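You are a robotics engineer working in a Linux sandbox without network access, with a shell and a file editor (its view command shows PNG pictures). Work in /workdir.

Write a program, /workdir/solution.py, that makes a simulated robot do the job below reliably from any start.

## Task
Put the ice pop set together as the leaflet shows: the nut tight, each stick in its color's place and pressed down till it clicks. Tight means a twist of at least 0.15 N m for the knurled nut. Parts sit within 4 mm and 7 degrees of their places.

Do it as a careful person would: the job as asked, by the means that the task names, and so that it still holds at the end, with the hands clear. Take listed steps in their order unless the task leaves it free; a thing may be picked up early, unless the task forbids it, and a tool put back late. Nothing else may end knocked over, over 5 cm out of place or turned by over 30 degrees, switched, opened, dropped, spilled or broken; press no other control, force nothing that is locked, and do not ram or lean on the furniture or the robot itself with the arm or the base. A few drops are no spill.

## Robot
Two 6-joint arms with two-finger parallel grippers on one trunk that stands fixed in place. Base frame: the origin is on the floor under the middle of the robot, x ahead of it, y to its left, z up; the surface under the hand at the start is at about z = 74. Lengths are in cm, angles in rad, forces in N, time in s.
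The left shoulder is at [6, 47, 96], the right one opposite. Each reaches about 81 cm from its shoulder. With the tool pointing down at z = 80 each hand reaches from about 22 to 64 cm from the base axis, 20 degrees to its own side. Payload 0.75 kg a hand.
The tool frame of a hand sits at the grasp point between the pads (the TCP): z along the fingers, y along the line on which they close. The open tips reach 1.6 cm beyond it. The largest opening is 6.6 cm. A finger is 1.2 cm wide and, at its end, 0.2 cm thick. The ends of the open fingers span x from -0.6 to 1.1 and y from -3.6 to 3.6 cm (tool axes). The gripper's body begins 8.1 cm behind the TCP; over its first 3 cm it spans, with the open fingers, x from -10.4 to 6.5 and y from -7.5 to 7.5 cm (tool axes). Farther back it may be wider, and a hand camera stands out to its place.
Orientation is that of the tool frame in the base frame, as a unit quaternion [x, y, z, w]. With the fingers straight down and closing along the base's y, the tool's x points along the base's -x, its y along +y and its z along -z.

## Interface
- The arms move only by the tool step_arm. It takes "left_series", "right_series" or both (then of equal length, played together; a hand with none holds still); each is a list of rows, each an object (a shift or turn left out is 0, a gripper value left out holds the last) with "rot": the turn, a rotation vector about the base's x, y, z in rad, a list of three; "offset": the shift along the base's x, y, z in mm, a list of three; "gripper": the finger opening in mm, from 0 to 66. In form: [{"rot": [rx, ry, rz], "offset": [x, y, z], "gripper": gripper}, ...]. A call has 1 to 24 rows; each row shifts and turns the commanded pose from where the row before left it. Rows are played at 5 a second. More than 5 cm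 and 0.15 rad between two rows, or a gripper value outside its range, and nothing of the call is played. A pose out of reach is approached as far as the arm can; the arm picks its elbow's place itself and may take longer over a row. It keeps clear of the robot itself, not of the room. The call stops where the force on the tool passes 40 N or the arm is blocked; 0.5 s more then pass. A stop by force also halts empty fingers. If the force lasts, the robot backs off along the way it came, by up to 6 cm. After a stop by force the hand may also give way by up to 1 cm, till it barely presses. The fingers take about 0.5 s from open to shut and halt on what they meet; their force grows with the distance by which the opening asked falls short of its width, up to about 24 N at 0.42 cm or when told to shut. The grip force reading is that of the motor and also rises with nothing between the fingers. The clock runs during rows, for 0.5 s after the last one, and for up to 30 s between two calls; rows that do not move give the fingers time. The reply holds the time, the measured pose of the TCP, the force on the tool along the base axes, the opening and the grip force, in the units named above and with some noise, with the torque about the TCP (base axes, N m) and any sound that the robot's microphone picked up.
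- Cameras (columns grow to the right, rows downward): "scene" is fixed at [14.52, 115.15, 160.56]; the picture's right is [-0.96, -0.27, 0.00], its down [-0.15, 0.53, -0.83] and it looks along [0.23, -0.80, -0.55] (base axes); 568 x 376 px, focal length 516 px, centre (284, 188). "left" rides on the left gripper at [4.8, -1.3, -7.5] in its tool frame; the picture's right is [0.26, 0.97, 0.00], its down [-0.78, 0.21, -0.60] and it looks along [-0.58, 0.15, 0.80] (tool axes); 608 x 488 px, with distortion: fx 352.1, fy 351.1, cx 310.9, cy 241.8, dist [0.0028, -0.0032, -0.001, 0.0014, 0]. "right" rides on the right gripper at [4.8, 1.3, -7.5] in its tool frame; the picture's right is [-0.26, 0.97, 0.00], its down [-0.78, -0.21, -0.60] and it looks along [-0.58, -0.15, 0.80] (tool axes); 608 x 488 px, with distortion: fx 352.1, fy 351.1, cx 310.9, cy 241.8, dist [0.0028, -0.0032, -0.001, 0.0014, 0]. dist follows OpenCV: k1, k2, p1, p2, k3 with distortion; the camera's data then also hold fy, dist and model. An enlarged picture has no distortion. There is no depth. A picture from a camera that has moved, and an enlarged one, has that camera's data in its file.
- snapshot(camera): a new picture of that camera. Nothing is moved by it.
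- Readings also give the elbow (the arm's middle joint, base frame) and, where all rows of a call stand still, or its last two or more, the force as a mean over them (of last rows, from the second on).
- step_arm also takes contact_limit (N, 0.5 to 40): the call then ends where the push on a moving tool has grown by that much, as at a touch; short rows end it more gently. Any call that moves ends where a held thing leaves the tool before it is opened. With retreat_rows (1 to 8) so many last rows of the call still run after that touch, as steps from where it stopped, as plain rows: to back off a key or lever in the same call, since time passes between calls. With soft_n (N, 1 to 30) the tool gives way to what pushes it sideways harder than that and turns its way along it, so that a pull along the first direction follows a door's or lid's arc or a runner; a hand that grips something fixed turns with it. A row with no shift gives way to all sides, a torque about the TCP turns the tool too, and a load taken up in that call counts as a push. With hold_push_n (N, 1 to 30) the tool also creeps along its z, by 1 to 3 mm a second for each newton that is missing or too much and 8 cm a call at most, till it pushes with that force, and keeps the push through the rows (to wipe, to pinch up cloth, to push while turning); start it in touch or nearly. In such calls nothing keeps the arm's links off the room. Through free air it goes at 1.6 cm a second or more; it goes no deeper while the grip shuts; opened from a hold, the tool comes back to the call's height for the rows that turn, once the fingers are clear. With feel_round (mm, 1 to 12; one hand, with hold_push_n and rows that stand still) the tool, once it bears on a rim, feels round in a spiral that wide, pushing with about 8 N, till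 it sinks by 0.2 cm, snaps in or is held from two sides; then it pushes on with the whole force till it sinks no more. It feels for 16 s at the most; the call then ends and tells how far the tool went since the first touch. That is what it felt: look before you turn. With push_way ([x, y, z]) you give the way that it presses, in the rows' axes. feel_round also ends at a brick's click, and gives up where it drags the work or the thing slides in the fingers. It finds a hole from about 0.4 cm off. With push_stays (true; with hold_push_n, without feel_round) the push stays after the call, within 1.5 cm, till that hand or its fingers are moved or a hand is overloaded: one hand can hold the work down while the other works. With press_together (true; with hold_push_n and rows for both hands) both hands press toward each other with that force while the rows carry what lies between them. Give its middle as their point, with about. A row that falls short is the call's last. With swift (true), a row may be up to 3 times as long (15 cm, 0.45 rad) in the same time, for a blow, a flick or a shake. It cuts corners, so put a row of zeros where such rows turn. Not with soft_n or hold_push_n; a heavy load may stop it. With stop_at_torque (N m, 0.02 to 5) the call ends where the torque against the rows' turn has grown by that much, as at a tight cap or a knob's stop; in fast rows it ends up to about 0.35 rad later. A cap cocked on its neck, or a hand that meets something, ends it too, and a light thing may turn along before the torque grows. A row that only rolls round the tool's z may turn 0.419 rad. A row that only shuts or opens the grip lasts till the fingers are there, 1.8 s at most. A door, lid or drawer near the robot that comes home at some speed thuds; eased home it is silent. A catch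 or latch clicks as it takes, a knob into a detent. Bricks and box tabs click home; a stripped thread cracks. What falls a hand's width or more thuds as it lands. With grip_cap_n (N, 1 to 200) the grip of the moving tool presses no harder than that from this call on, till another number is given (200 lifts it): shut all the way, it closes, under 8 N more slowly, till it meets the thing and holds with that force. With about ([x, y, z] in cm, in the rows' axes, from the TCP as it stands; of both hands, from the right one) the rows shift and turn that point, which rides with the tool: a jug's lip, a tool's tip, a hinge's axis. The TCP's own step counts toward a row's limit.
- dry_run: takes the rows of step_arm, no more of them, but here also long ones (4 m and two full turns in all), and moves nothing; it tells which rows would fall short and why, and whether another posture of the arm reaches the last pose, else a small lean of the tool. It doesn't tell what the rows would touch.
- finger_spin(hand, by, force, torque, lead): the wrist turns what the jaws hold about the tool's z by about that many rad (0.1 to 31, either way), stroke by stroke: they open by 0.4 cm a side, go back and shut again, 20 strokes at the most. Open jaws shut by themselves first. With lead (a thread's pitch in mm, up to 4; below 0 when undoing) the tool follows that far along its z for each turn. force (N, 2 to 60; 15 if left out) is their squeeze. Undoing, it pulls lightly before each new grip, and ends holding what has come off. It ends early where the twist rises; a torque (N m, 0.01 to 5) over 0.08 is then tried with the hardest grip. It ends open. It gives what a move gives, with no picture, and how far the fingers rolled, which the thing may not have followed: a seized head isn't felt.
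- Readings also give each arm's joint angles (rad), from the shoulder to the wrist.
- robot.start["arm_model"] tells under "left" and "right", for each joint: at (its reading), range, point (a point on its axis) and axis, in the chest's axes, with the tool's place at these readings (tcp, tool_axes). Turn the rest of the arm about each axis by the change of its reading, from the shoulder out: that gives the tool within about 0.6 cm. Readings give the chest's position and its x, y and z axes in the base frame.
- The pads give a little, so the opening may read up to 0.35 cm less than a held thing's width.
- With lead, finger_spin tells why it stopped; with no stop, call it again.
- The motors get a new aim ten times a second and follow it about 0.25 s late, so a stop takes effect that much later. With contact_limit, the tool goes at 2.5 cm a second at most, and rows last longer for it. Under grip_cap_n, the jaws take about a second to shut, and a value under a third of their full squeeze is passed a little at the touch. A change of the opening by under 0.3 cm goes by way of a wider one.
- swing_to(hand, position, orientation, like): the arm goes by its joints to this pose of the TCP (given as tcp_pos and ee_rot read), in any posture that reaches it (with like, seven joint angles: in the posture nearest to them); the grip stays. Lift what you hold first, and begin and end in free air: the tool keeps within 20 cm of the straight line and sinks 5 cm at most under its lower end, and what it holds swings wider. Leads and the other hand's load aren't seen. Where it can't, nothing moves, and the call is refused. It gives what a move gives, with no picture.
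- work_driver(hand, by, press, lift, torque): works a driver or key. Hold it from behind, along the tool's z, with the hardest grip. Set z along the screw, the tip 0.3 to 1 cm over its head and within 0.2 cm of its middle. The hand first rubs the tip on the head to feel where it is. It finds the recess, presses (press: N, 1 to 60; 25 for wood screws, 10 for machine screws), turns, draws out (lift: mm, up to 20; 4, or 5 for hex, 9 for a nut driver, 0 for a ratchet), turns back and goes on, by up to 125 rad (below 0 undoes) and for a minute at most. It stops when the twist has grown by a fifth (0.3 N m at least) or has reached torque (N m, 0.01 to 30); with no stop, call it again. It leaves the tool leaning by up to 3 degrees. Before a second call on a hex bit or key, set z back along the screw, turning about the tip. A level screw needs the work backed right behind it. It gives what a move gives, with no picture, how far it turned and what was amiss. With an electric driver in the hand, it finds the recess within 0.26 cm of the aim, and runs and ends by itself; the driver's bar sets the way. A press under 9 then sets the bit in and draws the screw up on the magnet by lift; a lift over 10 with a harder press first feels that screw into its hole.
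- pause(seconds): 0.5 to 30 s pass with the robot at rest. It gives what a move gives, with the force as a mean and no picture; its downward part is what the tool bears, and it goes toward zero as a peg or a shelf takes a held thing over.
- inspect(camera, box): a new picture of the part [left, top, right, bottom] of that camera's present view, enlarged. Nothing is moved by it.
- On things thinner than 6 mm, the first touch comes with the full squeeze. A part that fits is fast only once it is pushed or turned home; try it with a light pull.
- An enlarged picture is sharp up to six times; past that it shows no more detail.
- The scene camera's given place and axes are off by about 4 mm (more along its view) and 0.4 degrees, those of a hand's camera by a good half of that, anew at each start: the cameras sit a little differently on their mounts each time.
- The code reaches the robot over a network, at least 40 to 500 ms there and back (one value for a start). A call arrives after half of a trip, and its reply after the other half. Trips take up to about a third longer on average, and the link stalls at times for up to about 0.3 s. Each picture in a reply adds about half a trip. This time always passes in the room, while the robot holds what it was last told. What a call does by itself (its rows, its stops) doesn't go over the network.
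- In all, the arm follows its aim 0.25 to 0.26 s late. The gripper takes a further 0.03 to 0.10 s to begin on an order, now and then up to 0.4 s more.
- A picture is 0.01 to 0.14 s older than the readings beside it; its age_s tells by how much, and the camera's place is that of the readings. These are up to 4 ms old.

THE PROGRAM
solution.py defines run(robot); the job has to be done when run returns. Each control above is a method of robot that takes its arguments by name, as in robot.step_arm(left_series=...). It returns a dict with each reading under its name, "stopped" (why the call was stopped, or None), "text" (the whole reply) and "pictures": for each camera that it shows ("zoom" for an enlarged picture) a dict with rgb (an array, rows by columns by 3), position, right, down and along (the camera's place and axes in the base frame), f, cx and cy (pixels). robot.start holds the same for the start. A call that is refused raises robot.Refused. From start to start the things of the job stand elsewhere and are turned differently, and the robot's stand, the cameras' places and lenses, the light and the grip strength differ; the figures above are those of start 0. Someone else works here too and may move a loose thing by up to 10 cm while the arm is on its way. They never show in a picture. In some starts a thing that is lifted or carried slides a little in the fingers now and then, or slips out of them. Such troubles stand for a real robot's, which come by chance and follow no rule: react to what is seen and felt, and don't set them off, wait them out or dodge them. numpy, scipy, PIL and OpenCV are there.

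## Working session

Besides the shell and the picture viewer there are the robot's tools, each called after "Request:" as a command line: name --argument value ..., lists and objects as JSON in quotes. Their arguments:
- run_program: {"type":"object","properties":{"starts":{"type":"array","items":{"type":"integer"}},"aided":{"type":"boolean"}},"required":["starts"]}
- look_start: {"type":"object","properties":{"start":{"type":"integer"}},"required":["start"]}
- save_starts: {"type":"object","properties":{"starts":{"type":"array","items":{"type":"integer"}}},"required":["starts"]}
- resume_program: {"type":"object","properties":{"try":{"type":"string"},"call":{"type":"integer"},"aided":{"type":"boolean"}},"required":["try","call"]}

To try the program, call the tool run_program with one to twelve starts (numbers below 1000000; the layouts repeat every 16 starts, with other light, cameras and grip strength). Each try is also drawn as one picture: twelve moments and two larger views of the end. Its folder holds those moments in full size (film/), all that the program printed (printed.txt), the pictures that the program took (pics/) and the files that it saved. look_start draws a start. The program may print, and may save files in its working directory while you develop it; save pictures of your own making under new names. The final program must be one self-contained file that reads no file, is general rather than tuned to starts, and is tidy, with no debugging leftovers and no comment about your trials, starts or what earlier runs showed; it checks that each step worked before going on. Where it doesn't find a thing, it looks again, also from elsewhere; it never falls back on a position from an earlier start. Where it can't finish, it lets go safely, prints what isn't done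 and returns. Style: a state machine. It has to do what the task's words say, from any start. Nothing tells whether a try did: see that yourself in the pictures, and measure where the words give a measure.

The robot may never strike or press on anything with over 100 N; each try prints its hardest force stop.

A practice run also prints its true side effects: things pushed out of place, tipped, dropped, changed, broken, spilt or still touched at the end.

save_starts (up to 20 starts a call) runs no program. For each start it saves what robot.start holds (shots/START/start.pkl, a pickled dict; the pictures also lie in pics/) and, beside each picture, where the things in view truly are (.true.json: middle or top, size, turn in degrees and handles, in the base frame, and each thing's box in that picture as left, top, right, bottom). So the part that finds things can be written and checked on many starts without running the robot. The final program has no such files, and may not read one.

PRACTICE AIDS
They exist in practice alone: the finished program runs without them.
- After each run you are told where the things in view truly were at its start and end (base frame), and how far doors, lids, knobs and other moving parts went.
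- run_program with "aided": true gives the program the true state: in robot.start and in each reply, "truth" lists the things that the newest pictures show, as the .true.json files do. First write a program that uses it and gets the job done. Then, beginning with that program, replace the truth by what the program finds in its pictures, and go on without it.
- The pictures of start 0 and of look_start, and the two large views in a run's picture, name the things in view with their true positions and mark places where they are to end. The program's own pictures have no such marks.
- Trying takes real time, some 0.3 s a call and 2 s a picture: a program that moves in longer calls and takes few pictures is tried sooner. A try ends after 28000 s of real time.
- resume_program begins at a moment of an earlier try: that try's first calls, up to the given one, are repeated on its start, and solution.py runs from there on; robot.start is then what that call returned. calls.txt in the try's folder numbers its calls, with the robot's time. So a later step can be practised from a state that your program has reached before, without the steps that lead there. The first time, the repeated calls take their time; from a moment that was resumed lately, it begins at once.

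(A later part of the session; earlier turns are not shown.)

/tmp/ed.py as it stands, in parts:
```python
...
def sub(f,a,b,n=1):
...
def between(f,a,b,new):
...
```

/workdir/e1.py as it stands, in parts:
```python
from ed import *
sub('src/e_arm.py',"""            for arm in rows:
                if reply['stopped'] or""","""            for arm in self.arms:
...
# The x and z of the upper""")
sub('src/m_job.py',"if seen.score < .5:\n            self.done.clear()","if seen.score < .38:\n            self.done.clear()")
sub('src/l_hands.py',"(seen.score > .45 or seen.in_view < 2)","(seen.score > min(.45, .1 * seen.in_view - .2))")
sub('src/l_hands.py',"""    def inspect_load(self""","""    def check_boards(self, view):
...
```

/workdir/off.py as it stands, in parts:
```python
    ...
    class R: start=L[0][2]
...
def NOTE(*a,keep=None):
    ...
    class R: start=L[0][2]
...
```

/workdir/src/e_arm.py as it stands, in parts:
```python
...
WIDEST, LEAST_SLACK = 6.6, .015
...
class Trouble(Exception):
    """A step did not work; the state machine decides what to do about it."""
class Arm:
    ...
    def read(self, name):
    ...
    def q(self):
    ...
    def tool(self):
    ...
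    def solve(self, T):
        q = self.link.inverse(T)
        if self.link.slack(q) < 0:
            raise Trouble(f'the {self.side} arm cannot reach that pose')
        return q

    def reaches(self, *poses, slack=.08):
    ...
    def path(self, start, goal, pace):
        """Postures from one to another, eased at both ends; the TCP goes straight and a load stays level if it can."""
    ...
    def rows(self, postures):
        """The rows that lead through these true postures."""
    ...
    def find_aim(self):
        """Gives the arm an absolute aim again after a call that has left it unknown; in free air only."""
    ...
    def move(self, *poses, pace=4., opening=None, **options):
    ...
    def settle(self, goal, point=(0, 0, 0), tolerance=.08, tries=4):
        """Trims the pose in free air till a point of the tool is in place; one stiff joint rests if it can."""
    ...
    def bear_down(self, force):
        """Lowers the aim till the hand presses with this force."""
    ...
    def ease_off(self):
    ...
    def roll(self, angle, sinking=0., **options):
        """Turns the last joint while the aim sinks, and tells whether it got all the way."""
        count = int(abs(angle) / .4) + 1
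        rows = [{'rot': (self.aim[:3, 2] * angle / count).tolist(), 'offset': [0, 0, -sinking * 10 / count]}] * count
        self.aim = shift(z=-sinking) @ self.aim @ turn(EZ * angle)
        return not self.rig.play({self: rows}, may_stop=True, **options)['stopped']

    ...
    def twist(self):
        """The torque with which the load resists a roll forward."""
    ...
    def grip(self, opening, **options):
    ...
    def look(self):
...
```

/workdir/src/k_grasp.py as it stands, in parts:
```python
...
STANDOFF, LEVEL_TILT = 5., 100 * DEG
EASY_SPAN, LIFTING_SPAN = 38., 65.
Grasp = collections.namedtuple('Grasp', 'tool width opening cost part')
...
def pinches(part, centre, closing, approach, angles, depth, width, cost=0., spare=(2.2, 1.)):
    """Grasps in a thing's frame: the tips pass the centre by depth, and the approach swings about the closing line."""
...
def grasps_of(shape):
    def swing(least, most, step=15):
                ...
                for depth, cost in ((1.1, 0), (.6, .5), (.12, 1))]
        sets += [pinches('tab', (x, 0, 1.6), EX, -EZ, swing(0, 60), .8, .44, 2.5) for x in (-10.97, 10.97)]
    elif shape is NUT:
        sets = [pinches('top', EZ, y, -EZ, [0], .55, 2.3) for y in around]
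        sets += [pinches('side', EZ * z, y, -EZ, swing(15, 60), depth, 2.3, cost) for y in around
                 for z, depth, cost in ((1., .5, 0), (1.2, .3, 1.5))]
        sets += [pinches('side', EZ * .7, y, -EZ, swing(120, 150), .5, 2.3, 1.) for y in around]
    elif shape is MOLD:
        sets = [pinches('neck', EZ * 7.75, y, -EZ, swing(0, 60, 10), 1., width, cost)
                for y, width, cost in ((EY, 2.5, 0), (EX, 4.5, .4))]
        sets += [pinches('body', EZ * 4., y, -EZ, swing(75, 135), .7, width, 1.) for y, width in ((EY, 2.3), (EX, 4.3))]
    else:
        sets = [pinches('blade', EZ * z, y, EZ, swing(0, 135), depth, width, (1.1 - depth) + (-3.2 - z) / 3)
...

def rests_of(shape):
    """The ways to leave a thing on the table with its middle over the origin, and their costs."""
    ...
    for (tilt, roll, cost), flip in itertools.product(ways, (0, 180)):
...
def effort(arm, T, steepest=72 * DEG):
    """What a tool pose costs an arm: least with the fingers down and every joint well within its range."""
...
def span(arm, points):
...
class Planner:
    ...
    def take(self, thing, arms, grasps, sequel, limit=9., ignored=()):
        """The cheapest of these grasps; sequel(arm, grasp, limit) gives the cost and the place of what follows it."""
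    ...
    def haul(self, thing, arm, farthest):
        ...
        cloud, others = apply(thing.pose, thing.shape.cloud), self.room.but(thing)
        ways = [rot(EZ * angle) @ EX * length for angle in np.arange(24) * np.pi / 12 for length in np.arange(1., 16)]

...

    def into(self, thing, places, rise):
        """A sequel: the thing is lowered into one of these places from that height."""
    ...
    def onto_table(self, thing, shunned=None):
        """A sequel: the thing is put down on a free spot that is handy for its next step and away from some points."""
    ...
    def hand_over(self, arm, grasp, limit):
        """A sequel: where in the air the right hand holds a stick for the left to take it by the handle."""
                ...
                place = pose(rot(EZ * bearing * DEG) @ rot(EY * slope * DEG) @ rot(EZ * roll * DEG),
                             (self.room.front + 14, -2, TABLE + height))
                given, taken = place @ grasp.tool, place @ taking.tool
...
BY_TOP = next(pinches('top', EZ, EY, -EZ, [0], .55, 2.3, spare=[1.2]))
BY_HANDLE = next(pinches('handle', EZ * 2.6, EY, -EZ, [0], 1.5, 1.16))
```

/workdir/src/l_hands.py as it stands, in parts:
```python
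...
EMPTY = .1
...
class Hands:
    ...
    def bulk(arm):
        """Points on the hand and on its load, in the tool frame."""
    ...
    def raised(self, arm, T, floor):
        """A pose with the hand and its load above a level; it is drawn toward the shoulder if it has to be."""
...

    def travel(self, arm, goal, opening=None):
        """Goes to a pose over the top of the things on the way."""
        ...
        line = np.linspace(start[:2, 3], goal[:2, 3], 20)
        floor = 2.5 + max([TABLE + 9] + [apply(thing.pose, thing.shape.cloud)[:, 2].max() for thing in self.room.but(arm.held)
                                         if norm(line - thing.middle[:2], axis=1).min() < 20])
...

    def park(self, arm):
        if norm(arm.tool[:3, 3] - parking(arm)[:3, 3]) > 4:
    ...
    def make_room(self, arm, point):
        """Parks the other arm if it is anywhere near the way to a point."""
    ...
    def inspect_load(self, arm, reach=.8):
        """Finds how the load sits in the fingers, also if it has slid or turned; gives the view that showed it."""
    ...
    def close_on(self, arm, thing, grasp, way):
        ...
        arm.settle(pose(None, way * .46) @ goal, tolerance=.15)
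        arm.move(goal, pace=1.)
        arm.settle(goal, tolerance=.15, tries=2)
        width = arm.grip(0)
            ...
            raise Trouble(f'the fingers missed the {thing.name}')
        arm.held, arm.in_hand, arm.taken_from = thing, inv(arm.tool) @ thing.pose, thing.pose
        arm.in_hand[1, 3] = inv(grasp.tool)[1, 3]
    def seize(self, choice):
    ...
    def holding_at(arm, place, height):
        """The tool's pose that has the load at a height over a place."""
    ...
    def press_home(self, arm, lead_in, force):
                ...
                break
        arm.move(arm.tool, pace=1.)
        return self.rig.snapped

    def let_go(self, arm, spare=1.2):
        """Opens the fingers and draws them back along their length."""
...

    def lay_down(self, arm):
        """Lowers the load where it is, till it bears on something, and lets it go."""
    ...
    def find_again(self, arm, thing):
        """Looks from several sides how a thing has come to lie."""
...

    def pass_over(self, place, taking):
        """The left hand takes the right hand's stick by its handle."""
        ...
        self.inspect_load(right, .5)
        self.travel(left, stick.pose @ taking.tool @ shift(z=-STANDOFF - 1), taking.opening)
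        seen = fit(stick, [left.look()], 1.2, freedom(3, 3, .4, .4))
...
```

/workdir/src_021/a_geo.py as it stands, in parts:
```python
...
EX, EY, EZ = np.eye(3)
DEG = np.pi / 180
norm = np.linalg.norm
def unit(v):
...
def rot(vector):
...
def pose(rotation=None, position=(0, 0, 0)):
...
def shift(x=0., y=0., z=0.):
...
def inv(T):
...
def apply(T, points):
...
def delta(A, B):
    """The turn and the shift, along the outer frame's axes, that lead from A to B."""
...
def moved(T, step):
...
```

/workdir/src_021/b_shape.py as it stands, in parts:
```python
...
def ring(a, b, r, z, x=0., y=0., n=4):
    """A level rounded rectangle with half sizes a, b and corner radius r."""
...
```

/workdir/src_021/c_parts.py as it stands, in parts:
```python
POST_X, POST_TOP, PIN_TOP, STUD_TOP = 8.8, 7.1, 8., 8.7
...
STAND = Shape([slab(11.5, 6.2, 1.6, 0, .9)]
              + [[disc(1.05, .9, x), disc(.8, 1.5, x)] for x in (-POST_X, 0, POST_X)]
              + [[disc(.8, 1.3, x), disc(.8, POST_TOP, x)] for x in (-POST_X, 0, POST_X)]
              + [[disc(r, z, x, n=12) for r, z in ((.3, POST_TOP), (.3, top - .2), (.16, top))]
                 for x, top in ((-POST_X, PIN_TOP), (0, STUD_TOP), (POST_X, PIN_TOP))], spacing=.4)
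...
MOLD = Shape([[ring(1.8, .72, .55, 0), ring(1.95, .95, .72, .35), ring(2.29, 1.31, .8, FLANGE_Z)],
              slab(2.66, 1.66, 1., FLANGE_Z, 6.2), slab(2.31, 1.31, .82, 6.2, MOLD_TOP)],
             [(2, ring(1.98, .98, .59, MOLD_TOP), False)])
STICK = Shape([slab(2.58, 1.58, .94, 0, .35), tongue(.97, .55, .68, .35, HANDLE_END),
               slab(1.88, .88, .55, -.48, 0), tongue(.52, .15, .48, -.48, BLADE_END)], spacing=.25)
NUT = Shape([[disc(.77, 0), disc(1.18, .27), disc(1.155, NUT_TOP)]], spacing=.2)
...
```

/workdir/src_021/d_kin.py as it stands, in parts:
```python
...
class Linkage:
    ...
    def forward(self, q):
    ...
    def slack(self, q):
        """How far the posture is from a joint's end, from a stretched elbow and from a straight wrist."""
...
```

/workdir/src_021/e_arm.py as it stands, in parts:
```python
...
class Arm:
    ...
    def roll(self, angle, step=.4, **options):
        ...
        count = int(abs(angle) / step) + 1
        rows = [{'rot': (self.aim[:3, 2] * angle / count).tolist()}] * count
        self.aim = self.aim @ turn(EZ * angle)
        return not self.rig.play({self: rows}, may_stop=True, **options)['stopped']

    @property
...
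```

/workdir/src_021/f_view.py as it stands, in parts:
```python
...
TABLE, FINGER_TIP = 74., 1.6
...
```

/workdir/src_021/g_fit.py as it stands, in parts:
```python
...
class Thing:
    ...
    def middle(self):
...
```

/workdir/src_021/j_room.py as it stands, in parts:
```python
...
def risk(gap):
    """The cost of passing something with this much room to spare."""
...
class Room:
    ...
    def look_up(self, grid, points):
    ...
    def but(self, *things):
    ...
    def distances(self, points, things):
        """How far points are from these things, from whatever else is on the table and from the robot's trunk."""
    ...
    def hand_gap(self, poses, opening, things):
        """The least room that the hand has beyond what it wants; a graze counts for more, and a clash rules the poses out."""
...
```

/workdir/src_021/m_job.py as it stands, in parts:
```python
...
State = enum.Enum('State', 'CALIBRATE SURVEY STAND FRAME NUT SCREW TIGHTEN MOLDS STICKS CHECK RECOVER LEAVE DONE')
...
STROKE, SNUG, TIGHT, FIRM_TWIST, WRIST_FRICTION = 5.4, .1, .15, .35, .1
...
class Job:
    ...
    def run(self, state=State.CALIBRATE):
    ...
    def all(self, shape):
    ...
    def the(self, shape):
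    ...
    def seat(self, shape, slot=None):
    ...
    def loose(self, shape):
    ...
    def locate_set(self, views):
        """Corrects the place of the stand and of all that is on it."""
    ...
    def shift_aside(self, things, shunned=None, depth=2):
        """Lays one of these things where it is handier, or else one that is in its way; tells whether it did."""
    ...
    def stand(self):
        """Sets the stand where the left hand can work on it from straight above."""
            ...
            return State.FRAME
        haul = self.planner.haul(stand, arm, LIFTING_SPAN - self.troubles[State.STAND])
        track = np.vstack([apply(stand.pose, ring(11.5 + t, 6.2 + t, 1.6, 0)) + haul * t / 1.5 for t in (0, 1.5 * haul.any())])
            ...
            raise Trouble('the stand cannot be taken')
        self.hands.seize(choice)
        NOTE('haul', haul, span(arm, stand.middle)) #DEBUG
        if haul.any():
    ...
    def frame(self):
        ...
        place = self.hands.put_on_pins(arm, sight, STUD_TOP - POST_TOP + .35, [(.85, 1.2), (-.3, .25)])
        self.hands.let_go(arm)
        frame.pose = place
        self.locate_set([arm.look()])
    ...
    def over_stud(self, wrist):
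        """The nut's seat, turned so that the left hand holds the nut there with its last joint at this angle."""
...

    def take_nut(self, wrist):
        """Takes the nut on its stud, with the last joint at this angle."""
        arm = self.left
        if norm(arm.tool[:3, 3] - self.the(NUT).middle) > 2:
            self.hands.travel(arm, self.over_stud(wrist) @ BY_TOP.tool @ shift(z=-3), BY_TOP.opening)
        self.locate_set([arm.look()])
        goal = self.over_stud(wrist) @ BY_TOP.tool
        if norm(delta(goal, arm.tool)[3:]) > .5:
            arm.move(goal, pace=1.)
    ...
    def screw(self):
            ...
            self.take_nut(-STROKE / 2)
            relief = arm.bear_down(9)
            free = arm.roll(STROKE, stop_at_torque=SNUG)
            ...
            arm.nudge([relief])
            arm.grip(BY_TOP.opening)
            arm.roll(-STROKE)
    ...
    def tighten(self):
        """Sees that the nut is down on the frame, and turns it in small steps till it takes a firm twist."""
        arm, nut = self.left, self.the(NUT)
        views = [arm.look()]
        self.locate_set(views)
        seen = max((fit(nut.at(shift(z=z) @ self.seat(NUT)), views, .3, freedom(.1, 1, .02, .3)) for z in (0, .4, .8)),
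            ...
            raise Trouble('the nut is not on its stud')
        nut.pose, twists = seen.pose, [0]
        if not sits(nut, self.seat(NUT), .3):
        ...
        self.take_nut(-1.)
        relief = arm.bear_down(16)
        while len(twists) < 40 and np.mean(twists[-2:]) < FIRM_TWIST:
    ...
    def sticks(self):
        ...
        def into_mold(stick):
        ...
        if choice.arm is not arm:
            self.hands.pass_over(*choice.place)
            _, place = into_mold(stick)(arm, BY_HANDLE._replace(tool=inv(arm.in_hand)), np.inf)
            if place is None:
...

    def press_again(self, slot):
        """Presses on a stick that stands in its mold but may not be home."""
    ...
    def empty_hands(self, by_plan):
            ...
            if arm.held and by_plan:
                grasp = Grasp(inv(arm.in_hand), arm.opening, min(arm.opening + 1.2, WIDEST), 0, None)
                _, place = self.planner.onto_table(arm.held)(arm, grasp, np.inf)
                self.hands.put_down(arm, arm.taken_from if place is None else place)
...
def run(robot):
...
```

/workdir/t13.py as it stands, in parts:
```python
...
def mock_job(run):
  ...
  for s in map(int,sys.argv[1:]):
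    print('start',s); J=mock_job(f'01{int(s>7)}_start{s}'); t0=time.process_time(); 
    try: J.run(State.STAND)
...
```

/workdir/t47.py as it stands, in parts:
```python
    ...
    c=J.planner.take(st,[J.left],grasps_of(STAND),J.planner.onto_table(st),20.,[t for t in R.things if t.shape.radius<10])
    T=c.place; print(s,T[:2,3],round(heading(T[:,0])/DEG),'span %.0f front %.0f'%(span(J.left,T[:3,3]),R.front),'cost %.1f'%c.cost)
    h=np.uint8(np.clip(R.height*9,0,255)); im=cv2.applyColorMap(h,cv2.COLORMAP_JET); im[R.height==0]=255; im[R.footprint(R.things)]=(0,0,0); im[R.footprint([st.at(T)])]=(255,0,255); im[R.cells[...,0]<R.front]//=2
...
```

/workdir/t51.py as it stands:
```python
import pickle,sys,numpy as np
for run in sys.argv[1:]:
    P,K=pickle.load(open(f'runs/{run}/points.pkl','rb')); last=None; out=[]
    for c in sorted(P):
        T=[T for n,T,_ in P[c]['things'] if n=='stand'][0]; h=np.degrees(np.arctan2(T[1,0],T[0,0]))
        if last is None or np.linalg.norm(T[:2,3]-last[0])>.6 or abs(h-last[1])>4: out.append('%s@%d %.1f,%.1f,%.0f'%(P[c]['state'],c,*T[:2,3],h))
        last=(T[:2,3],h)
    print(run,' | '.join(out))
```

```bash
cd /workdir && export OMP_NUM_THREADS=1 && python - <<'EOF'
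from ed import *
sub('src/e_arm.py','''        rows = [{'rot': (self.aim[:3, 2] * angle / count).tolist(), 'offset': [0, 0, -sinking * 10 / count]}] * count
''','''        rows = [{'rot': (self.aim[:3, 2] * angle / count).tolist()}] * count
        for third in (2, 1) if sinking else ():
            rows.insert(count * third // 3, {'offset': [0, 0, -sinking * 5]})
''')
sub('src/e_arm.py','if self.link.slack(q) < 0:','if self.link.slack(q) < -.05:')
sub('src/l_hands.py','''        arm.move(arm.tool, pace=1.)
        return self.rig.snapped''','''        arm.ease_off()
        return self.rig.snapped''')
between('src/m_job.py','    def take_nut(','        if norm(delta(goal, arm.tool)[3:]) > .5','''    def take_nut(self, wrist):
        """Takes the nut on its stud, with the last joint at this angle and the fingertips well above the frame."""
        arm = self.left
        if norm(arm.tool[:3, 3] - self.the(NUT).middle) > 2.2:
            self.hands.travel(arm, self.over_stud(wrist) @ BY_TOP.tool @ shift(z=-3), BY_TOP.opening)
        self.locate_set([arm.look()])
        goal = self.over_stud(wrist) @ BY_TOP.tool @ shift(z=-.25)
''')
between('src/m_job.py','            relief = arm.bear_down(9)','            arm.grip(BY_TOP.opening)','''            arm.bear_down(10)
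            free = arm.roll(STROKE, .4, stop_at_torque=SNUG)
            NOTE('stroke', free, arm.q[5], (arm.tool - self.seat(NUT))[:3, 3], arm.read('ft_force'), arm.twist) #DEBUG
            if not free:
                self.hands.let_go(arm)
                return State.TIGHTEN
            arm.ease_off()
''')
between('src/m_job.py','        relief = arm.bear_down(16)','        self.hands.let_go(arm)\n        if np.mean(sorted','''        arm.bear_down(15)
        while len(twists) < 40 and np.mean(twists[-2:]) < FIRM_TWIST:
            arm.roll(.03 if twists[-1] > TIGHT else .07)
            if (arm.tool - self.seat(NUT))[2, 3] < FINGER_TIP + .15:
                break
            twists.append(arm.twist)
        NOTE('tighten', np.array(twists), arm.read('ft_force'), (arm.tool - self.seat(NUT))[2, 3] - FINGER_TIP) #DEBUG
        arm.roll(-.03)
        arm.ease_off()
''')
sub('src/m_job.py','''till it takes a firm twist."""''','''till it takes a firm twist.

        The twist counts only as long as the fingertips are off the frame.
        """''')
sub('src/m_job.py',"nut.pose, twists = seen.pose, [0]","nut.pose, twists = seen.pose, [0, 0]")

# mold neck, local retry
sub('src/k_grasp.py','''        sets = [pinches('neck', EZ * 7.75, y, -EZ, swing(0, 60, 10), 1., width, cost)
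                for y, width, cost in ((EY, 2.5, 0), (EX, 4.5, .4))]''','''        sets = [pinches('neck', EZ * z, y, -EZ, angles, 1., width, cost) for y, width, cost in ((EY, 2.5, 0), (EX, 4.5, .4))
                for z, angles in ((7.85, swing(0, 20, 10)), (8.1, swing(30, 60, 10)))]''')
between('src/l_hands.py','''        arm.move(goal, pace=1.)
        arm.settle(goal, tolerance=.15, tries=2)''','        arm.held, arm.in_hand, arm.taken_from =','''        for short in (0, .35):
            arm.move(pose(None, unit(way) * short) @ goal, pace=1.)
            arm.settle(pose(None, unit(way) * short) @ goal, tolerance=.15, tries=2)
            excess = arm.grip(0) - grasp.width
            NOTE('grip', thing.name, grasp.part, grasp.width, arm.opening, delta(goal, arm.tool) / [DEG, DEG, DEG, 1, 1, 1]) #DEBUG
            if arm.opening > EMPTY and abs(excess) < .62:
                break
            arm.grip(grasp.opening)
            if short or excess < 0:
                raise Trouble(f'the fingers missed the {thing.name}')
''')

# carrying away from the edge
between('src/l_hands.py','    def travel(','    def park(','''    def climb(self, arm, low, floor):
        """The way from a pose up above a level; a load that could roll off is taken well in from the table's edge."""
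        high = self.raised(arm, low, floor)
        if arm.held and arm.held.shape.radius < 10:
            inland = shift(x=max(self.room.front + INLAND - apply(high @ arm.in_hand, arm.held.shape.middle)[0], 0)) @ high
            for share in (0, .35, .7, 1):
                corner = moved(low, delta(low, high) * share)
                way = [moved(corner, delta(corner, inland) * t) for t in np.linspace(0, 1, 8)]
                points = np.vstack([apply(T, self.bulk(arm)) for T in way[1:]])
                if arm.reaches(*way, slack=LEAST_SLACK) and self.room.distances(points, self.room.but(arm.held)).min() > 1.5:
                    return [corner, inland]
        return [high]

    def travel(self, arm, goal, opening=None):
        """Goes to a pose over the top of the things on the way."""
        start = arm.tool
        line = np.linspace(start[:2, 3], goal[:2, 3], 20)
        floor = 2.5 + max([TABLE + 8] + [apply(thing.pose, thing.shape.cloud)[:, 2].max() for thing in self.room.but(arm.held)
                                         if norm(line - thing.middle[:2], axis=1).min() < 22])
        for extra in range(0, 10, 2):
            up, down = (self.climb(arm, T, floor + extra) for T in (start, goal))
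            postures = arm.path(arm.solve(up[-1]), arm.solve(down[-1]), 5.)
            if min(apply(arm.link.forward(q), self.bulk(arm))[:, 2].min() for q in postures) > floor - 1:
                break
        if not arm.aim_known:
            arm.move(*up)
            arm.find_aim()
            up = up[-1:]
        arm.bias = np.zeros(6)
        arm.move(*up, *down[::-1], goal, pace=3. if arm.held else 4.5, opening=opening)

''')
sub('src/k_grasp.py','EASY_SPAN, LIFTING_SPAN = 38., 65.','EASY_SPAN, LIFTING_SPAN, INLAND = 38., 65., 18.')
sub('src/k_grasp.py','(self.room.front + 14, -2, TABLE + height))','(self.room.front + INLAND, -2, TABLE + height))')
EOF
grep -n "TABLE + 8\|tallest" src/*.py
```

```text
src/j_room.py:82:        tallest = np.where(checked, 1., np.where(pale | np.isnan(light), 27., 8.))
src/j_room.py:83:        self.height = np.minimum(2.5 * self.CELL * ndimage.distance_transform_edt(other), tallest)
src/l_hands.py:55:        floor = 2.5 + max([TABLE + 8] + [apply(thing.pose, thing.shape.cloud)[:, 2].max() for thing in self.room.but(arm.held)
```

```bash
cd /workdir && export OMP_NUM_THREADS=1 && python - <<'EOF'
from ed import *
sub('src/l_hands.py','[TABLE + 8]','[TABLE + 9]')
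sub('src/k_grasp.py','''def rests_of(''','''def tugs():
    """Grasps by any of the stand's posts; they do for dragging it."""
    return [grasp for x in (0, -POST_X, POST_X) for angle in np.arange(24) * np.pi / 12
            for grasp in pinches('post', (x, 0, 5.5), rot(EZ * angle) @ EX, -EZ, range(30, 71, 10), 1.5, 1.6, abs(x) / 4, [3.])]


def grasp_in(arm):
    """How the hand holds its load now."""
    return Grasp(inv(arm.in_hand), arm.opening, min(arm.opening + 1.2, WIDEST), 0, None)


def rests_of(''')
sub('src/k_grasp.py','''    def into(self''','''    def along(self, thing, way):
        """A sequel: the thing is dragged by this shift."""
        def sequel(arm, grasp, limit):
            place = pose(None, way) @ thing.pose
            poses = [pose(None, way * t) @ thing.pose @ grasp.tool for t in (.33, .67, 1)]
            return effort(arm, poses[-1]) + risk(self.room.hand_gap(poses, grasp.opening, self.room.but(thing))), place
        return sequel

    def into(self''')
sub('src/l_hands.py','''    def lay_down(''','''    def drag(self, choice):
        arm, thing = choice.arm, choice.thing
        way = (choice.place - thing.pose)[:3, 3]
        self.seize(choice)
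        arm.move(pose(None, way + EZ * .3) @ arm.tool, pace=1.)
        self.let_go(arm, 2.)
        thing.pose = choice.place
        self.find_again(arm, thing)

    def lay_down(''')
between('src/l_hands.py','    def pass_over(','        self.travel(left, stick.pose','''    def hold_out(self, arm, place):
        """Holds the load at a place in the air; tells whether it still sits in the fingers about as it did."""
        self.make_room(arm, place[:3, 3])
        self.travel(arm, self.holding_at(arm, place, 0))
        self.inspect_load(arm, .5)
        return norm(delta(place, arm.held.pose)[:3]) < 20 * DEG

    def pass_over(self, taking):
        """The left hand takes the right hand's stick by its handle."""
        left, right = self.rig.arms
        stick = right.held
''')
sub('src/m_job.py','''            self.hands.pass_over(*choice.place)
''','''            self.change_hands(choice.place)
''')
sub('src/m_job.py','''into_mold(stick)(arm, BY_HANDLE._replace(tool=inv(arm.in_hand)), np.inf)''','''into_mold(stick)(arm, grasp_in(arm), np.inf)''')
sub('src/m_job.py','''    def press_again(''','''    def change_hands(self, meeting):
        """Passes a stick from the right hand to the left; if it has slid on the way, the meeting is planned anew."""
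        for _ in range(3):
            if meeting is None:
                break
            place, taking = meeting
            if self.hands.hold_out(self.right, place):
                return self.hands.pass_over(taking)
            _, meeting = self.planner.hand_over(self.right, grasp_in(self.right), 15.)
        raise Trouble('the stick cannot be passed on as it is held')

    def press_again(''')
sub('src/m_job.py','''                grasp = Grasp(inv(arm.in_hand), arm.opening, min(arm.opening + 1.2, WIDEST), 0, None)
                _, place = self.planner.onto_table(arm.held)(arm, grasp, np.inf)''','''                _, place = self.planner.onto_table(arm.held)(arm, grasp_in(arm), np.inf)''')
EOF
sed -n '/def shift_aside/,/# ------------------------------------------------ states/p' src/m_job.py | head -3
```

```text
    def shift_aside(self, things, shunned=None, depth=2):
        """Lays one of these things where it is handier, or else one that is in its way; tells whether it did."""
        small = [thing for shape in (MOLD, STICK, NUT) for thing in self.loose(shape)]
```

```bash
cd /workdir && export OMP_NUM_THREADS=1 && python - <<'EOF'
from ed import *
between('src/m_job.py','''        haul = self.planner.haul(stand, arm, LIFTING''','''        self.hands.seize(choice)
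        NOTE('haul\'''','''        choice = self.planner.take(stand, [arm], grasps_of(STAND), self.planner.onto_table(stand), 20.)
        farthest = min(LIFTING_SPAN - self.troubles[State.STAND], np.inf if choice.thing else span(arm, stand.middle) - 3)
        haul = self.planner.haul(stand, arm, farthest)
        if self.clear_track(stand, haul):
            return State.STAND
        if not choice.thing:
            tug = self.planner.take(stand, self.rig.arms, tugs(), self.planner.along(stand, haul), 20.)
            if tug.thing:
                self.hands.drag(tug)
            else:
                self.make_handy(STAND)
            return State.STAND
''')
sub('src/m_job.py','''    def make_handy(self, shape):
        self.the(shape)
        if not self.shift_aside(self.loose(shape)):''','''    def clear_track(self, stand, haul):
        """Takes away one thing that lies on the stand or where it is to be dragged; tells whether it did."""
        track = np.vstack([apply(stand.pose, ring(11.5 + t, 6.2 + t, 1.6, 0)) + haul * t / 1.5 for t in (0, 1.5 * haul.any())])
        track = spatial.Delaunay(track[:, :2])
        in_the_way = [thing for shape in (MOLD, STICK, NUT) for thing in self.all(shape)
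                      if track.find_simplex(apply(thing.pose, shape.cloud)[:, :2]).max() >= 0]
        return self.shift_aside(in_the_way, self.room.cells[track.find_simplex(self.room.cells) >= 0])

    def make_handy(self, shape):
        if not self.shift_aside([self.the(STAND)] if shape is STAND else self.loose(shape)):''')
sub('src/k_grasp.py','for length in np.arange(1., 16)]','for length in np.arange(1., 25)]')
EOF
python t51.py $(ls -d runs/016_* runs/019_* runs/020_* | cut -d/ -f2) | cut -c1-230
```

```text
016_start0 STAND@84 52.7,3.8,87 | FRAME@109 43.5,64.8,-90
016_start12 STAND@84 55.7,14.3,55 | FRAME@105 42.4,74.0,-0
016_start13 STAND@84 40.0,6.6,73 | FRAME@122 36.5,70.8,90
016_start2 STAND@84 52.2,6.0,169 | FRAME@105 39.6,64.9,91 | FRAME@192 46.5,70.0,94
016_start4 STAND@84 54.8,0.6,95 | FRAME@109 39.5,66.3,-90 | RECOVER@441 39.7,65.6,-89
016_start5 STAND@84 48.3,-8.0,88 | FRAME@146 39.7,65.2,-90 | FRAME@233 44.5,63.2,90 | TIGHTEN@579 44.0,62.5,75
016_start7 STAND@84 44.4,6.2,117 | STAND@169 38.0,6.7,116 | FRAME@191 36.7,69.5,-90Traceback (most recent call last):
  File "/workdir/t51.py", line 3, in <module>
    P,K=pickle.load(open(f'runs/{run}/points.pkl','rb')); last=None; out=[]
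                    ~~~~^^^^^^^^^^^^^^^^^^^^^^^^^^^^^^^
FileNotFoundError: [Errno 2] No such file or directory: 'runs/016_start8/points.pkl'
```

```bash
cd /workdir && export OMP_NUM_THREADS=1 && python t51.py $(ls -d runs/019_* runs/020_* | cut -d/ -f2) | cut -c1-200; cat > t53.py <<'EOF'
# planning with the stand displaced at random
from t13 import *
import t13
rng=np.random.default_rng(1)
for s in map(int,sys.argv[1:]):
  for rep in range(3):
    J=mock_job(f'01{int(s>7)}_start{s}'); R=J.room; st=J.the(STAND); T0=st.pose
    cands=[]
    for _ in range(300):
        d=rot(EZ*rng.uniform(0,6.3))@EX*rng.uniform(5,10); c=apply(pose(None,d)@T0,STAND.cloud)
        if R.distances(c+[0,0,.1],R.but(st)).min()>.15 and R.look_up(R.bare,c).all(): cands.append(d)
    if not cands: print('start',s,'no room'); break
    d=max(cands,key=lambda d:span(J.left,st.middle+d)) if rep==0 else cands[0]
    if s==1 and rep==1: d=np.array([4,-5.7,0])
    st.pose=pose(None,d)@T0
    print('start',s,d.round(1),'span %.0f'%span(J.left,st.middle)); t13.t0=time.process_time()
    J.frame=lambda: (print('   ok'),State.DONE)[1]
    try: J.run(State.STAND)
    except SystemError: print('   LOOP')
EOF
(timeout 550 python t53.py 0 1 2 3 4 5 6 7 > v/o1 2>&1 & timeout 550 python t53.py 8 9 10 11 12 13 14 15 > v/o2 2>&1; wait); cat v/o1 v/o2 | sed 's/\[0.  0.  3.5\]//; s/tilt.*cost/c/; s/seize //; s/  */ /g' | awk '/^start/{printf "\n"} {printf "%s;",$0}' | cut -c1-330
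```

```text
019_start1 STAND@84 43.2,-10.4,153 | FRAME@170 41.0,62.2,90 | TIGHTEN@309 39.9,61.5,65
019_start10 STAND@84 46.6,-1.2,92 | FRAME@107 36.4,69.4,90 | TIGHTEN@364 36.7,69.8,58
019_start11 STAND@84 47.2,6.0,91 | FRAME@106 34.9,73.9,90 | TIGHTEN@247 34.1,73.5,65
019_start14 STAND@84 57.8,0.3,90 | FRAME@129 44.2,63.6,-90 | TIGHTEN@624 44.4,64.2,-31
019_start15 STAND@84 55.7,-2.2,175 | FRAME@130 42.5,57.4,89 | TIGHTEN@261 41.4,57.2,90
019_start3 STAND@84 50.4,1.5,11 | FRAME@150 33.4,73.9,-90
019_start6 STAND@84 47.7,-3.9,89 | FRAME@106 36.5,69.4,-90 | TIGHTEN@242 36.4,69.3,-94
019_start9 STAND@84 51.2,-6.6,90 | FRAME@154 41.2,66.4,-90 | TIGHTEN@303 41.1,65.6,-106
020_start16 STAND@84 52.7,3.9,87 | RECOVER@94 51.7,4.0,86 | FRAME@208 43.9,64.9,-90 | TIGHTEN@356 43.4,64.6,-127
020_start18 STAND@84 52.3,5.9,169 | FRAME@106 39.5,64.9,90 | TIGHTEN@485 38.9,64.4,91
020_start20 STAND@84 54.8,0.5,95 | FRAME@107 39.6,66.3,-89
020_start21 STAND@84 48.3,-8.1,88 | FRAME@151 39.6,66.6,-75
020_start23 STAND@84 44.4,6.1,117 | FRAME@105 36.4,69.5,90 | TIGHTEN@248 35.6,69.1,90
020_start24 STAND@84 52.2,5.1,90 | FRAME@159 38.1,77.0,-90 | TIGHTEN@298 37.2,76.2,-5
020_start28 STAND@84 55.7,14.3,55 | FRAME@108 42.6,74.1,0
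020_start29 STAND@84 40.0,6.6,73 | FRAME@134 36.6,70.9,90 | RECOVER@407 36.7,72.0,88 | MOLDS@504 36.7,70.7,88

start 0 [ 6.5 -7. 0. ] span 73; 0s stand [59.2 -3.2 78.5] left post 1.6 c 4.8 ; 0s haul [-4.5 7.8 0. ] 73.1; ok;
start 0 [ 1.4 -9.7 0. ] span 71; 2s mold [40.4 11.3 78.3] left neck 2.5 c 0.4 ; 4s mold [40.9 -1.6 78.3] left neck 2.5 c 0.7 ; 5s stand [54.1 -5.8 78.5] left post 1.6 c 8.2 ; 5s haul [-4.9 4.9 0. ] 71.4; ok;
start 0 [ 5.8 -2. 0. ] span 69; 0s stand [58.6 1.8 78.5] left post 1.6 c 3.3 ; 1s haul [-4.8 1.3 0. ] 69.3; ok;
start 1 [ 4.9 -8.5 0. ] span 78; 3s mold [39.9 6.8 78.8] left neck 2.5 c 0.3 ; 6s mold [33.5 4.6 78.3] left neck 2.5 c 0.4 ; 7s stick blue [ 59.6 -10.3 76.7] right rim 0.8 c 4.8 ; 9s stand [ 48.1 -18.9 78.5] right post 1.6 c 0.6 ; 9s stand [44.5 -5.3 78.5] left post 1.6 c 3.3 ; 9s haul [0. 0. 0.] 64.9; ok;
start 1 [ 4. -5.7 0. ] span 75; 3s mold [39.9 6.8 78.8] left neck 2.5 c 0.3 ; 6s mold [33.5 4.6 78.3] left neck 2.5 c 0.4 ; 7s stick blue [ 59.6 -10.3 76.7] right rim 0.8 c 4.8 ; 8s stand [ 47.2 -16.1 78.5] right post 1.6 c 0.6 ; 9s stand [44.4 -5.4 78.5] left post 1.6 c 3.2 [-3. -5.2 0.8]; 9s haul [0. 0. 0.] 64.9; ok;
start 1 [ 7.6 -5.2 0. ] span 77; 3s mold [39.9 6.8 78.8] left neck 2.5 c 0.3 ; 5s stick blue [ 59.6 -10.3 76.7] right rim 0.8 c 4.8 ; 7s mold [33.5 4.6 78.3] left neck 2.5 c 0.4 ; 8s stand [ 50.8 -15.6 78.5] right post 1.6 c 0.6 ; 8s stand [44.8 -5.2 78.5] left post 1.6 c 3.3 ; 8s haul [0. 0. 0.] 64.9; ok;
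start 2 [ 5.9 -6.2 0. ] span 71; 2s stick blue [40.9 -0.9 76.7] right blade 0.3 c 1.7 ; 3s stand [58.1 -0.2 78.5] left post 1.6 c 2.6 ; 3s haul [-3. 5.2 0. ] 70.6; ok;
start 2 [3.4 5. 0. ] span 62; 0s stand [55.6 11. 78.5] left post 1.6 c 1.8 ; 1s haul [0. 0. 0.] 61.6; ok;
start 2 [-8.5 1.1 0. ] span 55; 2s mold [34.1 4.7 78.3] left neck 2.5 c 1.8 ; 3s stand [43.7 7.1 78.5] left post 1.6 c 2.1 ; 3s haul [0. 0. 0.] 55.2; ok;
start 3 [ 4.4 -8.9 0. ] span 73; 2s stick pink [42.2 -5.2 77.6] right blade 0.3 c 1.2 ; 2s stand [54.8 -7.3 78.4] left post 1.6 c 3.5 ; 3s haul [-5.7 5.7 0. ] 73.0; ok;
start 3 [-3.7 -6.9 0. ] span 66; 3s mold [30.3 -3.8 78.3] left neck 2.5 c 0.6 ; 6s stick pink [42.2 -5.2 77.6] right blade 0.3 c 2.0 ; 7s stand [46.7 -5.3 78.4] left post 1.6 c 1.0 ; 7s haul [-1. 1.7 0. ] 66.3; ok;
start 3 [-3.8 -6.7 0. ] span 66; 3s mold [30.3 -3.8 78.3] left neck 2.5 c 0.6 ; 6s stick pink [42.2 -5.2 77.6] right blade 0.3 c 2.0 ; 7s stand [46.6 -5.1 78.4] left post 1.6 c 1.0 ; 7s haul [-1. 1.7 0. ] 66.0; ok;
start 4 [ 8.1 -5. 0. ] span 76; 0s stand [62.9 -4.4 78.5] right post 1.6 c 1.3 ; 1s stand [54.4 4.1 78.5] left post 1.6 c 1.4 ; 1s haul [0. 0. 0.] 64.5; ok;
start 4 [ 5.6 -0.6 0. ] span 72; 0s stand [60.3 -0. 78.5] left post 1.6 c 2.2 ; 0s haul [-6.1 3.5 0. ] 71.7; ok;
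start 4 [7.8 1.5 0. ] span 72; 0s stand [62.5 2.2 78.5] left post 1.6 c 2.3 ; 0s haul [-7.7 2.1 0. ] 71.9; ok;
start 5 [ 4.9 -5.7 0. ] span 77; 5s mold [36.6 1.5 78.3] left neck 2.5 c 0.5 ; 9s stick pink [ 32.6 -23. 76.7] right blade 0.3 c 0.8 ; 13s stick purple [ 40. -20.8 75.7] right blade 1.1 c 2.8 ; 15s stick purple [ 56.6 -13.1 76.7] right blade 0.3 c 5.3 ; 16s stand [ 53.2 -13.7 78.5] right post 1.6 c 0.6 ; 16s stand [41.1 -6.7 78.
start 5 [ 4.6 -2.5 0. ] span 74; 6s mold [36.6 1.5 78.3] left neck 2.5 c 0.5 ; 9s stick purple [ 40. -20.8 75.7] right blade 1.1 c 1.0 ; 12s stick purple [ 56.6 -13.1 76.7] right cap 3.2 c 4.3 ; 13s stand [ 53. -10.5 78.5] right post 1.6 c 0.6 ; 13s stand [43.5 -5. 78.5] left post 1.6 c 0.7 ; 13s haul [0. 0. 0.] 64.3; ok;
start 5 [ 7.1 -1.9 0. ] span 76; 4s mold [36.6 1.5 78.3] left neck 2.5 c 0.5 ; 8s stick purple [ 40. -20.8 75.7] right blade 1.1 c 1.0 ; 10s stick purple [ 56.6 -13.1 76.7] right cap 3.2 c 4.2 ; 11s stand [55.5 -9.9 78.5] right post 1.6 c 0.6 ; 11s stand [42. -6.3 78.5] left post 1.6 c 0.7 ; 11s haul [0. 0. 0.] 64.5; ok;
start 6 [ 7.5 -5. 0. ] span 75; 9s stick purple [ 58.5 -24.3 75.8] right rim 0.3 c 3.9 ; 16s stick pink [ 51.5 -21.5 80.4] right handle 1.2 c 5.1 [0. 1.5 6.5]; 17s stand [55.1 -9. 78.4] right post 1.6 c 0.5 ; 18s stand [48. -2. 78.4] left post 1.6 c 0.6 ; 18s haul [0. 0. 0.] 64.6; ok;
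start 6 [7.4 2.5 0. ] span 69; 0s stand [55. -1.5 78.4] left post 1.6 c 1.1 ; 0s haul [-6. 0. 0.] 69.1; ok;
start 6 [-3.5 -4.6 0. ] span 68; 1s mold [34.3 5.5 78.3] left neck 2.5 c 0.4 ; 2s stand [44.2 -8.6 78.4] left post 1.6 c 0.8 ; 2s haul [-1.5 2.6 0. ] 67.5; ok;
start 7 [ 8.6 -4.8 0. ] span 65; 0s stand [52.9 1.3 78.4] left post 1.6 c 0.9 ; 0s haul [-0.5 0.9 0. ] 65.5; ok;
start 7 [ 6.5 -3.6 0. ] span 63; 0s stand [50.9 2.5 78.4] left post 1.6 c 0.9 ; 0s haul [0. 0. 0.] 63.2; ok;
start 7 [ 4.6 -3.9 0. ] span 62; 0s stand [49. 2.2 78.4] left post 1.6 c 0.9 ; 0s haul [0. 0. 0.] 62.0; ok;
start 8 [ 9.3 -3. 0. ] span 71; 2s stick pink [61. -1.6 76.7] right handle 1.2 c 6.0 ; 3s stand [61.5 2. 78.5] left post 1.6 c 2.9 ; 3s haul [-4.9 4.9 0. ] 71.5; ok;
start 8 [ 7.3 -3. 0. ] span 70; 2s stick pink [61. -1.6 76.7] right handle 1.2 c 6.0 ; 3s stand [59.5 2. 78.5] left post 1.6 c 2.9 ; 3s haul [-3.5 3.5 0. ] 70.0; ok;
start 8 [ 5.8 -2. 0. ] span 68; 1s stick pink [61. -1.6 76.7] right handle 1.2 c 12.3 ; 2s stand [58. 3. 78.5] left post 1.6 c 2.3 ; 2s haul [-2. 3.5 0. ] 68.2; ok;
start 9 [5.6 1.3 0. ] span 73; 3s mold [61.8 8.4 78.2] left neck 2.5 c 1.6 ; 5s stick pink [ 40.7 -13.6 75.8] right blade 1.1 c 2.0 ; 5s stand [56.9 -5.3 78.5] left post 1.6 c 2.6 ; 6s haul [-5.7 5.7 0. ] 72.8; ok;
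start 9 [6.2 1.9 0. ] span 73; 3s mold [61.8 8.4 78.2] left neck 2.5 c 1.6 ; 5s stick pink [ 40.7 -13.6 75.8] right blade 1.1 c 2.0 ; 6s stand [57.4 -4.6 78.5] left post 1.6 c 2.5 ; 6s haul [-6.9 4. 0. ] 72.7; ok;
start 9 [7. 6.2 0. ] span 70; 3s stick pink [ 40.7 -13.6 75.8] right blade 1.1 c 2.0 ; 6s mold [39. -8.4 78.3] left neck 2.5 c 1.3 ; 8s mold [61.8 8.4 78.2] left neck 2.5 c 3.2 ; 9s stand [58.2 -0.3 78.5] left post 1.6 c 3.6 ; 9s haul [-8. 0. 0.] 70.3; ok;
start 10 [ 9. -0.4 0. ] span 69; 1s mold [60.2 1. 78.3] left neck 4.5 c 4.1 ; 2s stand [55.6 -1.5 78.4] left post 1.6 c 1.6 ; 2s haul [-2.5 4.3 0. ] 69.5; ok;
start 10 [3.4 5. 0. ] span 62; 0s stand [50. 3.8 78.4] left post 1.6 c 0.8 ; 0s haul [0. 0. 0.] 61.6; ok;
start 10 [-4.6 2.7 0. ] span 58; 0s stand [42. 1.5 78.4] left post 1.6 c 0.8 ; 0s haul [0. 0. 0.] 58.0; ok;
start 11 [ 8.6 -4.8 0. ] span 68; 2s mold [58.1 17.2 78.3] left neck 2.5 c 0.5 ; 4s stick purple [ 61.5 -12.3 76.7] right rim 0.8 c 3.3 ; 4s stand [55.8 1.1 78.4] left post 1.6 c 1.6 ; 4s haul [-1.5 2.6 0. ] 67.7; ok;
start 11 [ 3.9 -4. 0. ] span 64; 0s stand [51.1 1.9 78.4] left post 1.6 c 1.5 ; 1s haul [0. 0. 0.] 63.8; ok;
start 11 [ 9.1 -2.3 0. ] span 66; 2s mold [58.1 17.2 78.3] left neck 2.5 c 0.5 ; 3s stand [56.3 3.6 78.4] left post 1.6 c 1.5 ; 3s haul [-1. 1.7 0. ] 66.5; ok;
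start 12 [2.8 4.7 0. ] span 59; 0s stand [58.5 19. 78.5] left post 1.6 c 5.7 ; 1s haul [0. 0. 0.] 59.4; ok;
start 12 [-6.1 2.5 0. ] span 53; 0s stand [49.6 16.9 78.5] left post 1.6 c 5.7 ; 1s haul [0. 0. 0.] 52.9; ok;
start 12 [-7.3 0.8 0. ] span 53; 1s stand [48.4 15.2 78.5] left post 1.6 c 5.7 ; 1s haul [0. 0. 0.] 52.9; ok;
start 13 [ 8.8 -2.6 0. ] span 61; 1s mold [59.6 9.9 78.3] left neck 2.5 c 0.6 ; 2s stand [48.8 4.1 78.5] left post 1.6 c 1.1 ; 2s haul [0. 0. 0.] 60.6; ok;
start 13 [7.7 1.5 0. ] span 57; 0s stand [47.6 8.1 78.5] left post 1.6 c 1.0 ; 1s haul [0. 0. 0.] 57.0; ok;
start 13 [6.4 1.1 0. ] span 56; 0s stand [46.4 7.8 78.5] left post 1.6 c 1.0 ; 1s haul [0. 0. 0.] 56.3; ok;
start 14 [ 7.8 -1.2 0. ] span 77; 2s stick pink [48.7 1.1 75.6] right blade 1.1 c 1.8 ; 3s stick purple [ 66.5 -13.5 76.6] right rim 0.8 c 7.9 ; 4s stand [65.6 -0.8 78.5] right post 1.6 c 3.5 ; 4s stand [53. 2.5 78.5] left post 1.6 c 2.7 ; 4s haul [0. 0. 0.] 64.8; ok;
start 14 [7.4 2.5 0. ] span 74; 1s stick pink [48.7 1.1 75.6] right blade 1.1 c 1.8 ; 2s stand [65.2 2.9 78.5] left post 1.6 c 6.4 ; 2s haul [-12. 0. 0.] 73.9; ok;
start 14 [4.6 2.5 0. ] span 72; 1s stick pink [48.7 1.1 75.6] right blade 1.1 c 1.8 ; 2s stand [62.4 2.9 78.5] left post 1.6 c 3.6 ; 2s haul [-7.7 2.1 0. ] 71.8; ok;
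start 15 [ 3.4 -9.2 0. ] span 79; 2s stick pink [35.8 5.1 76.7] right blade 0.3 c 2.2 [1.5 0. 3.5]; 3s stand [ 59.1 -11.3 78.5] right post 1.6 c 0.8 ; 4s stand [49.2 -1.4 78.5] left post 1.6 c 0.8 ; 4s haul [0. 0. 0.] 64.7; ok;
start 15 [-5.2 -4.9 0. ] span 70; 2s stick pink [35.8 5.1 76.7] right blade 0.3 c 2.2 [1.5 0. 3.5]; 3s stand [50.5 -7. 78.5] left post 1.6 c 1.5 ; 3s haul [-2.5 4.3 0. ] 69.8; ok;
start 15 [ 0.8 -6.7 0. ] span 75; 2s stick pink [35.8 5.1 76.7] right blade 0.3 c 2.2 [1.5 0. 3.5]; 3s stand [56.4 -8.8 78.5] right post 1.6 c 0.5 ; 4s stand [48.7 -1.1 78.5] left post 1.6 c 0.8 ; 4s haul [0. 0. 0.] 64.1; ok;
```

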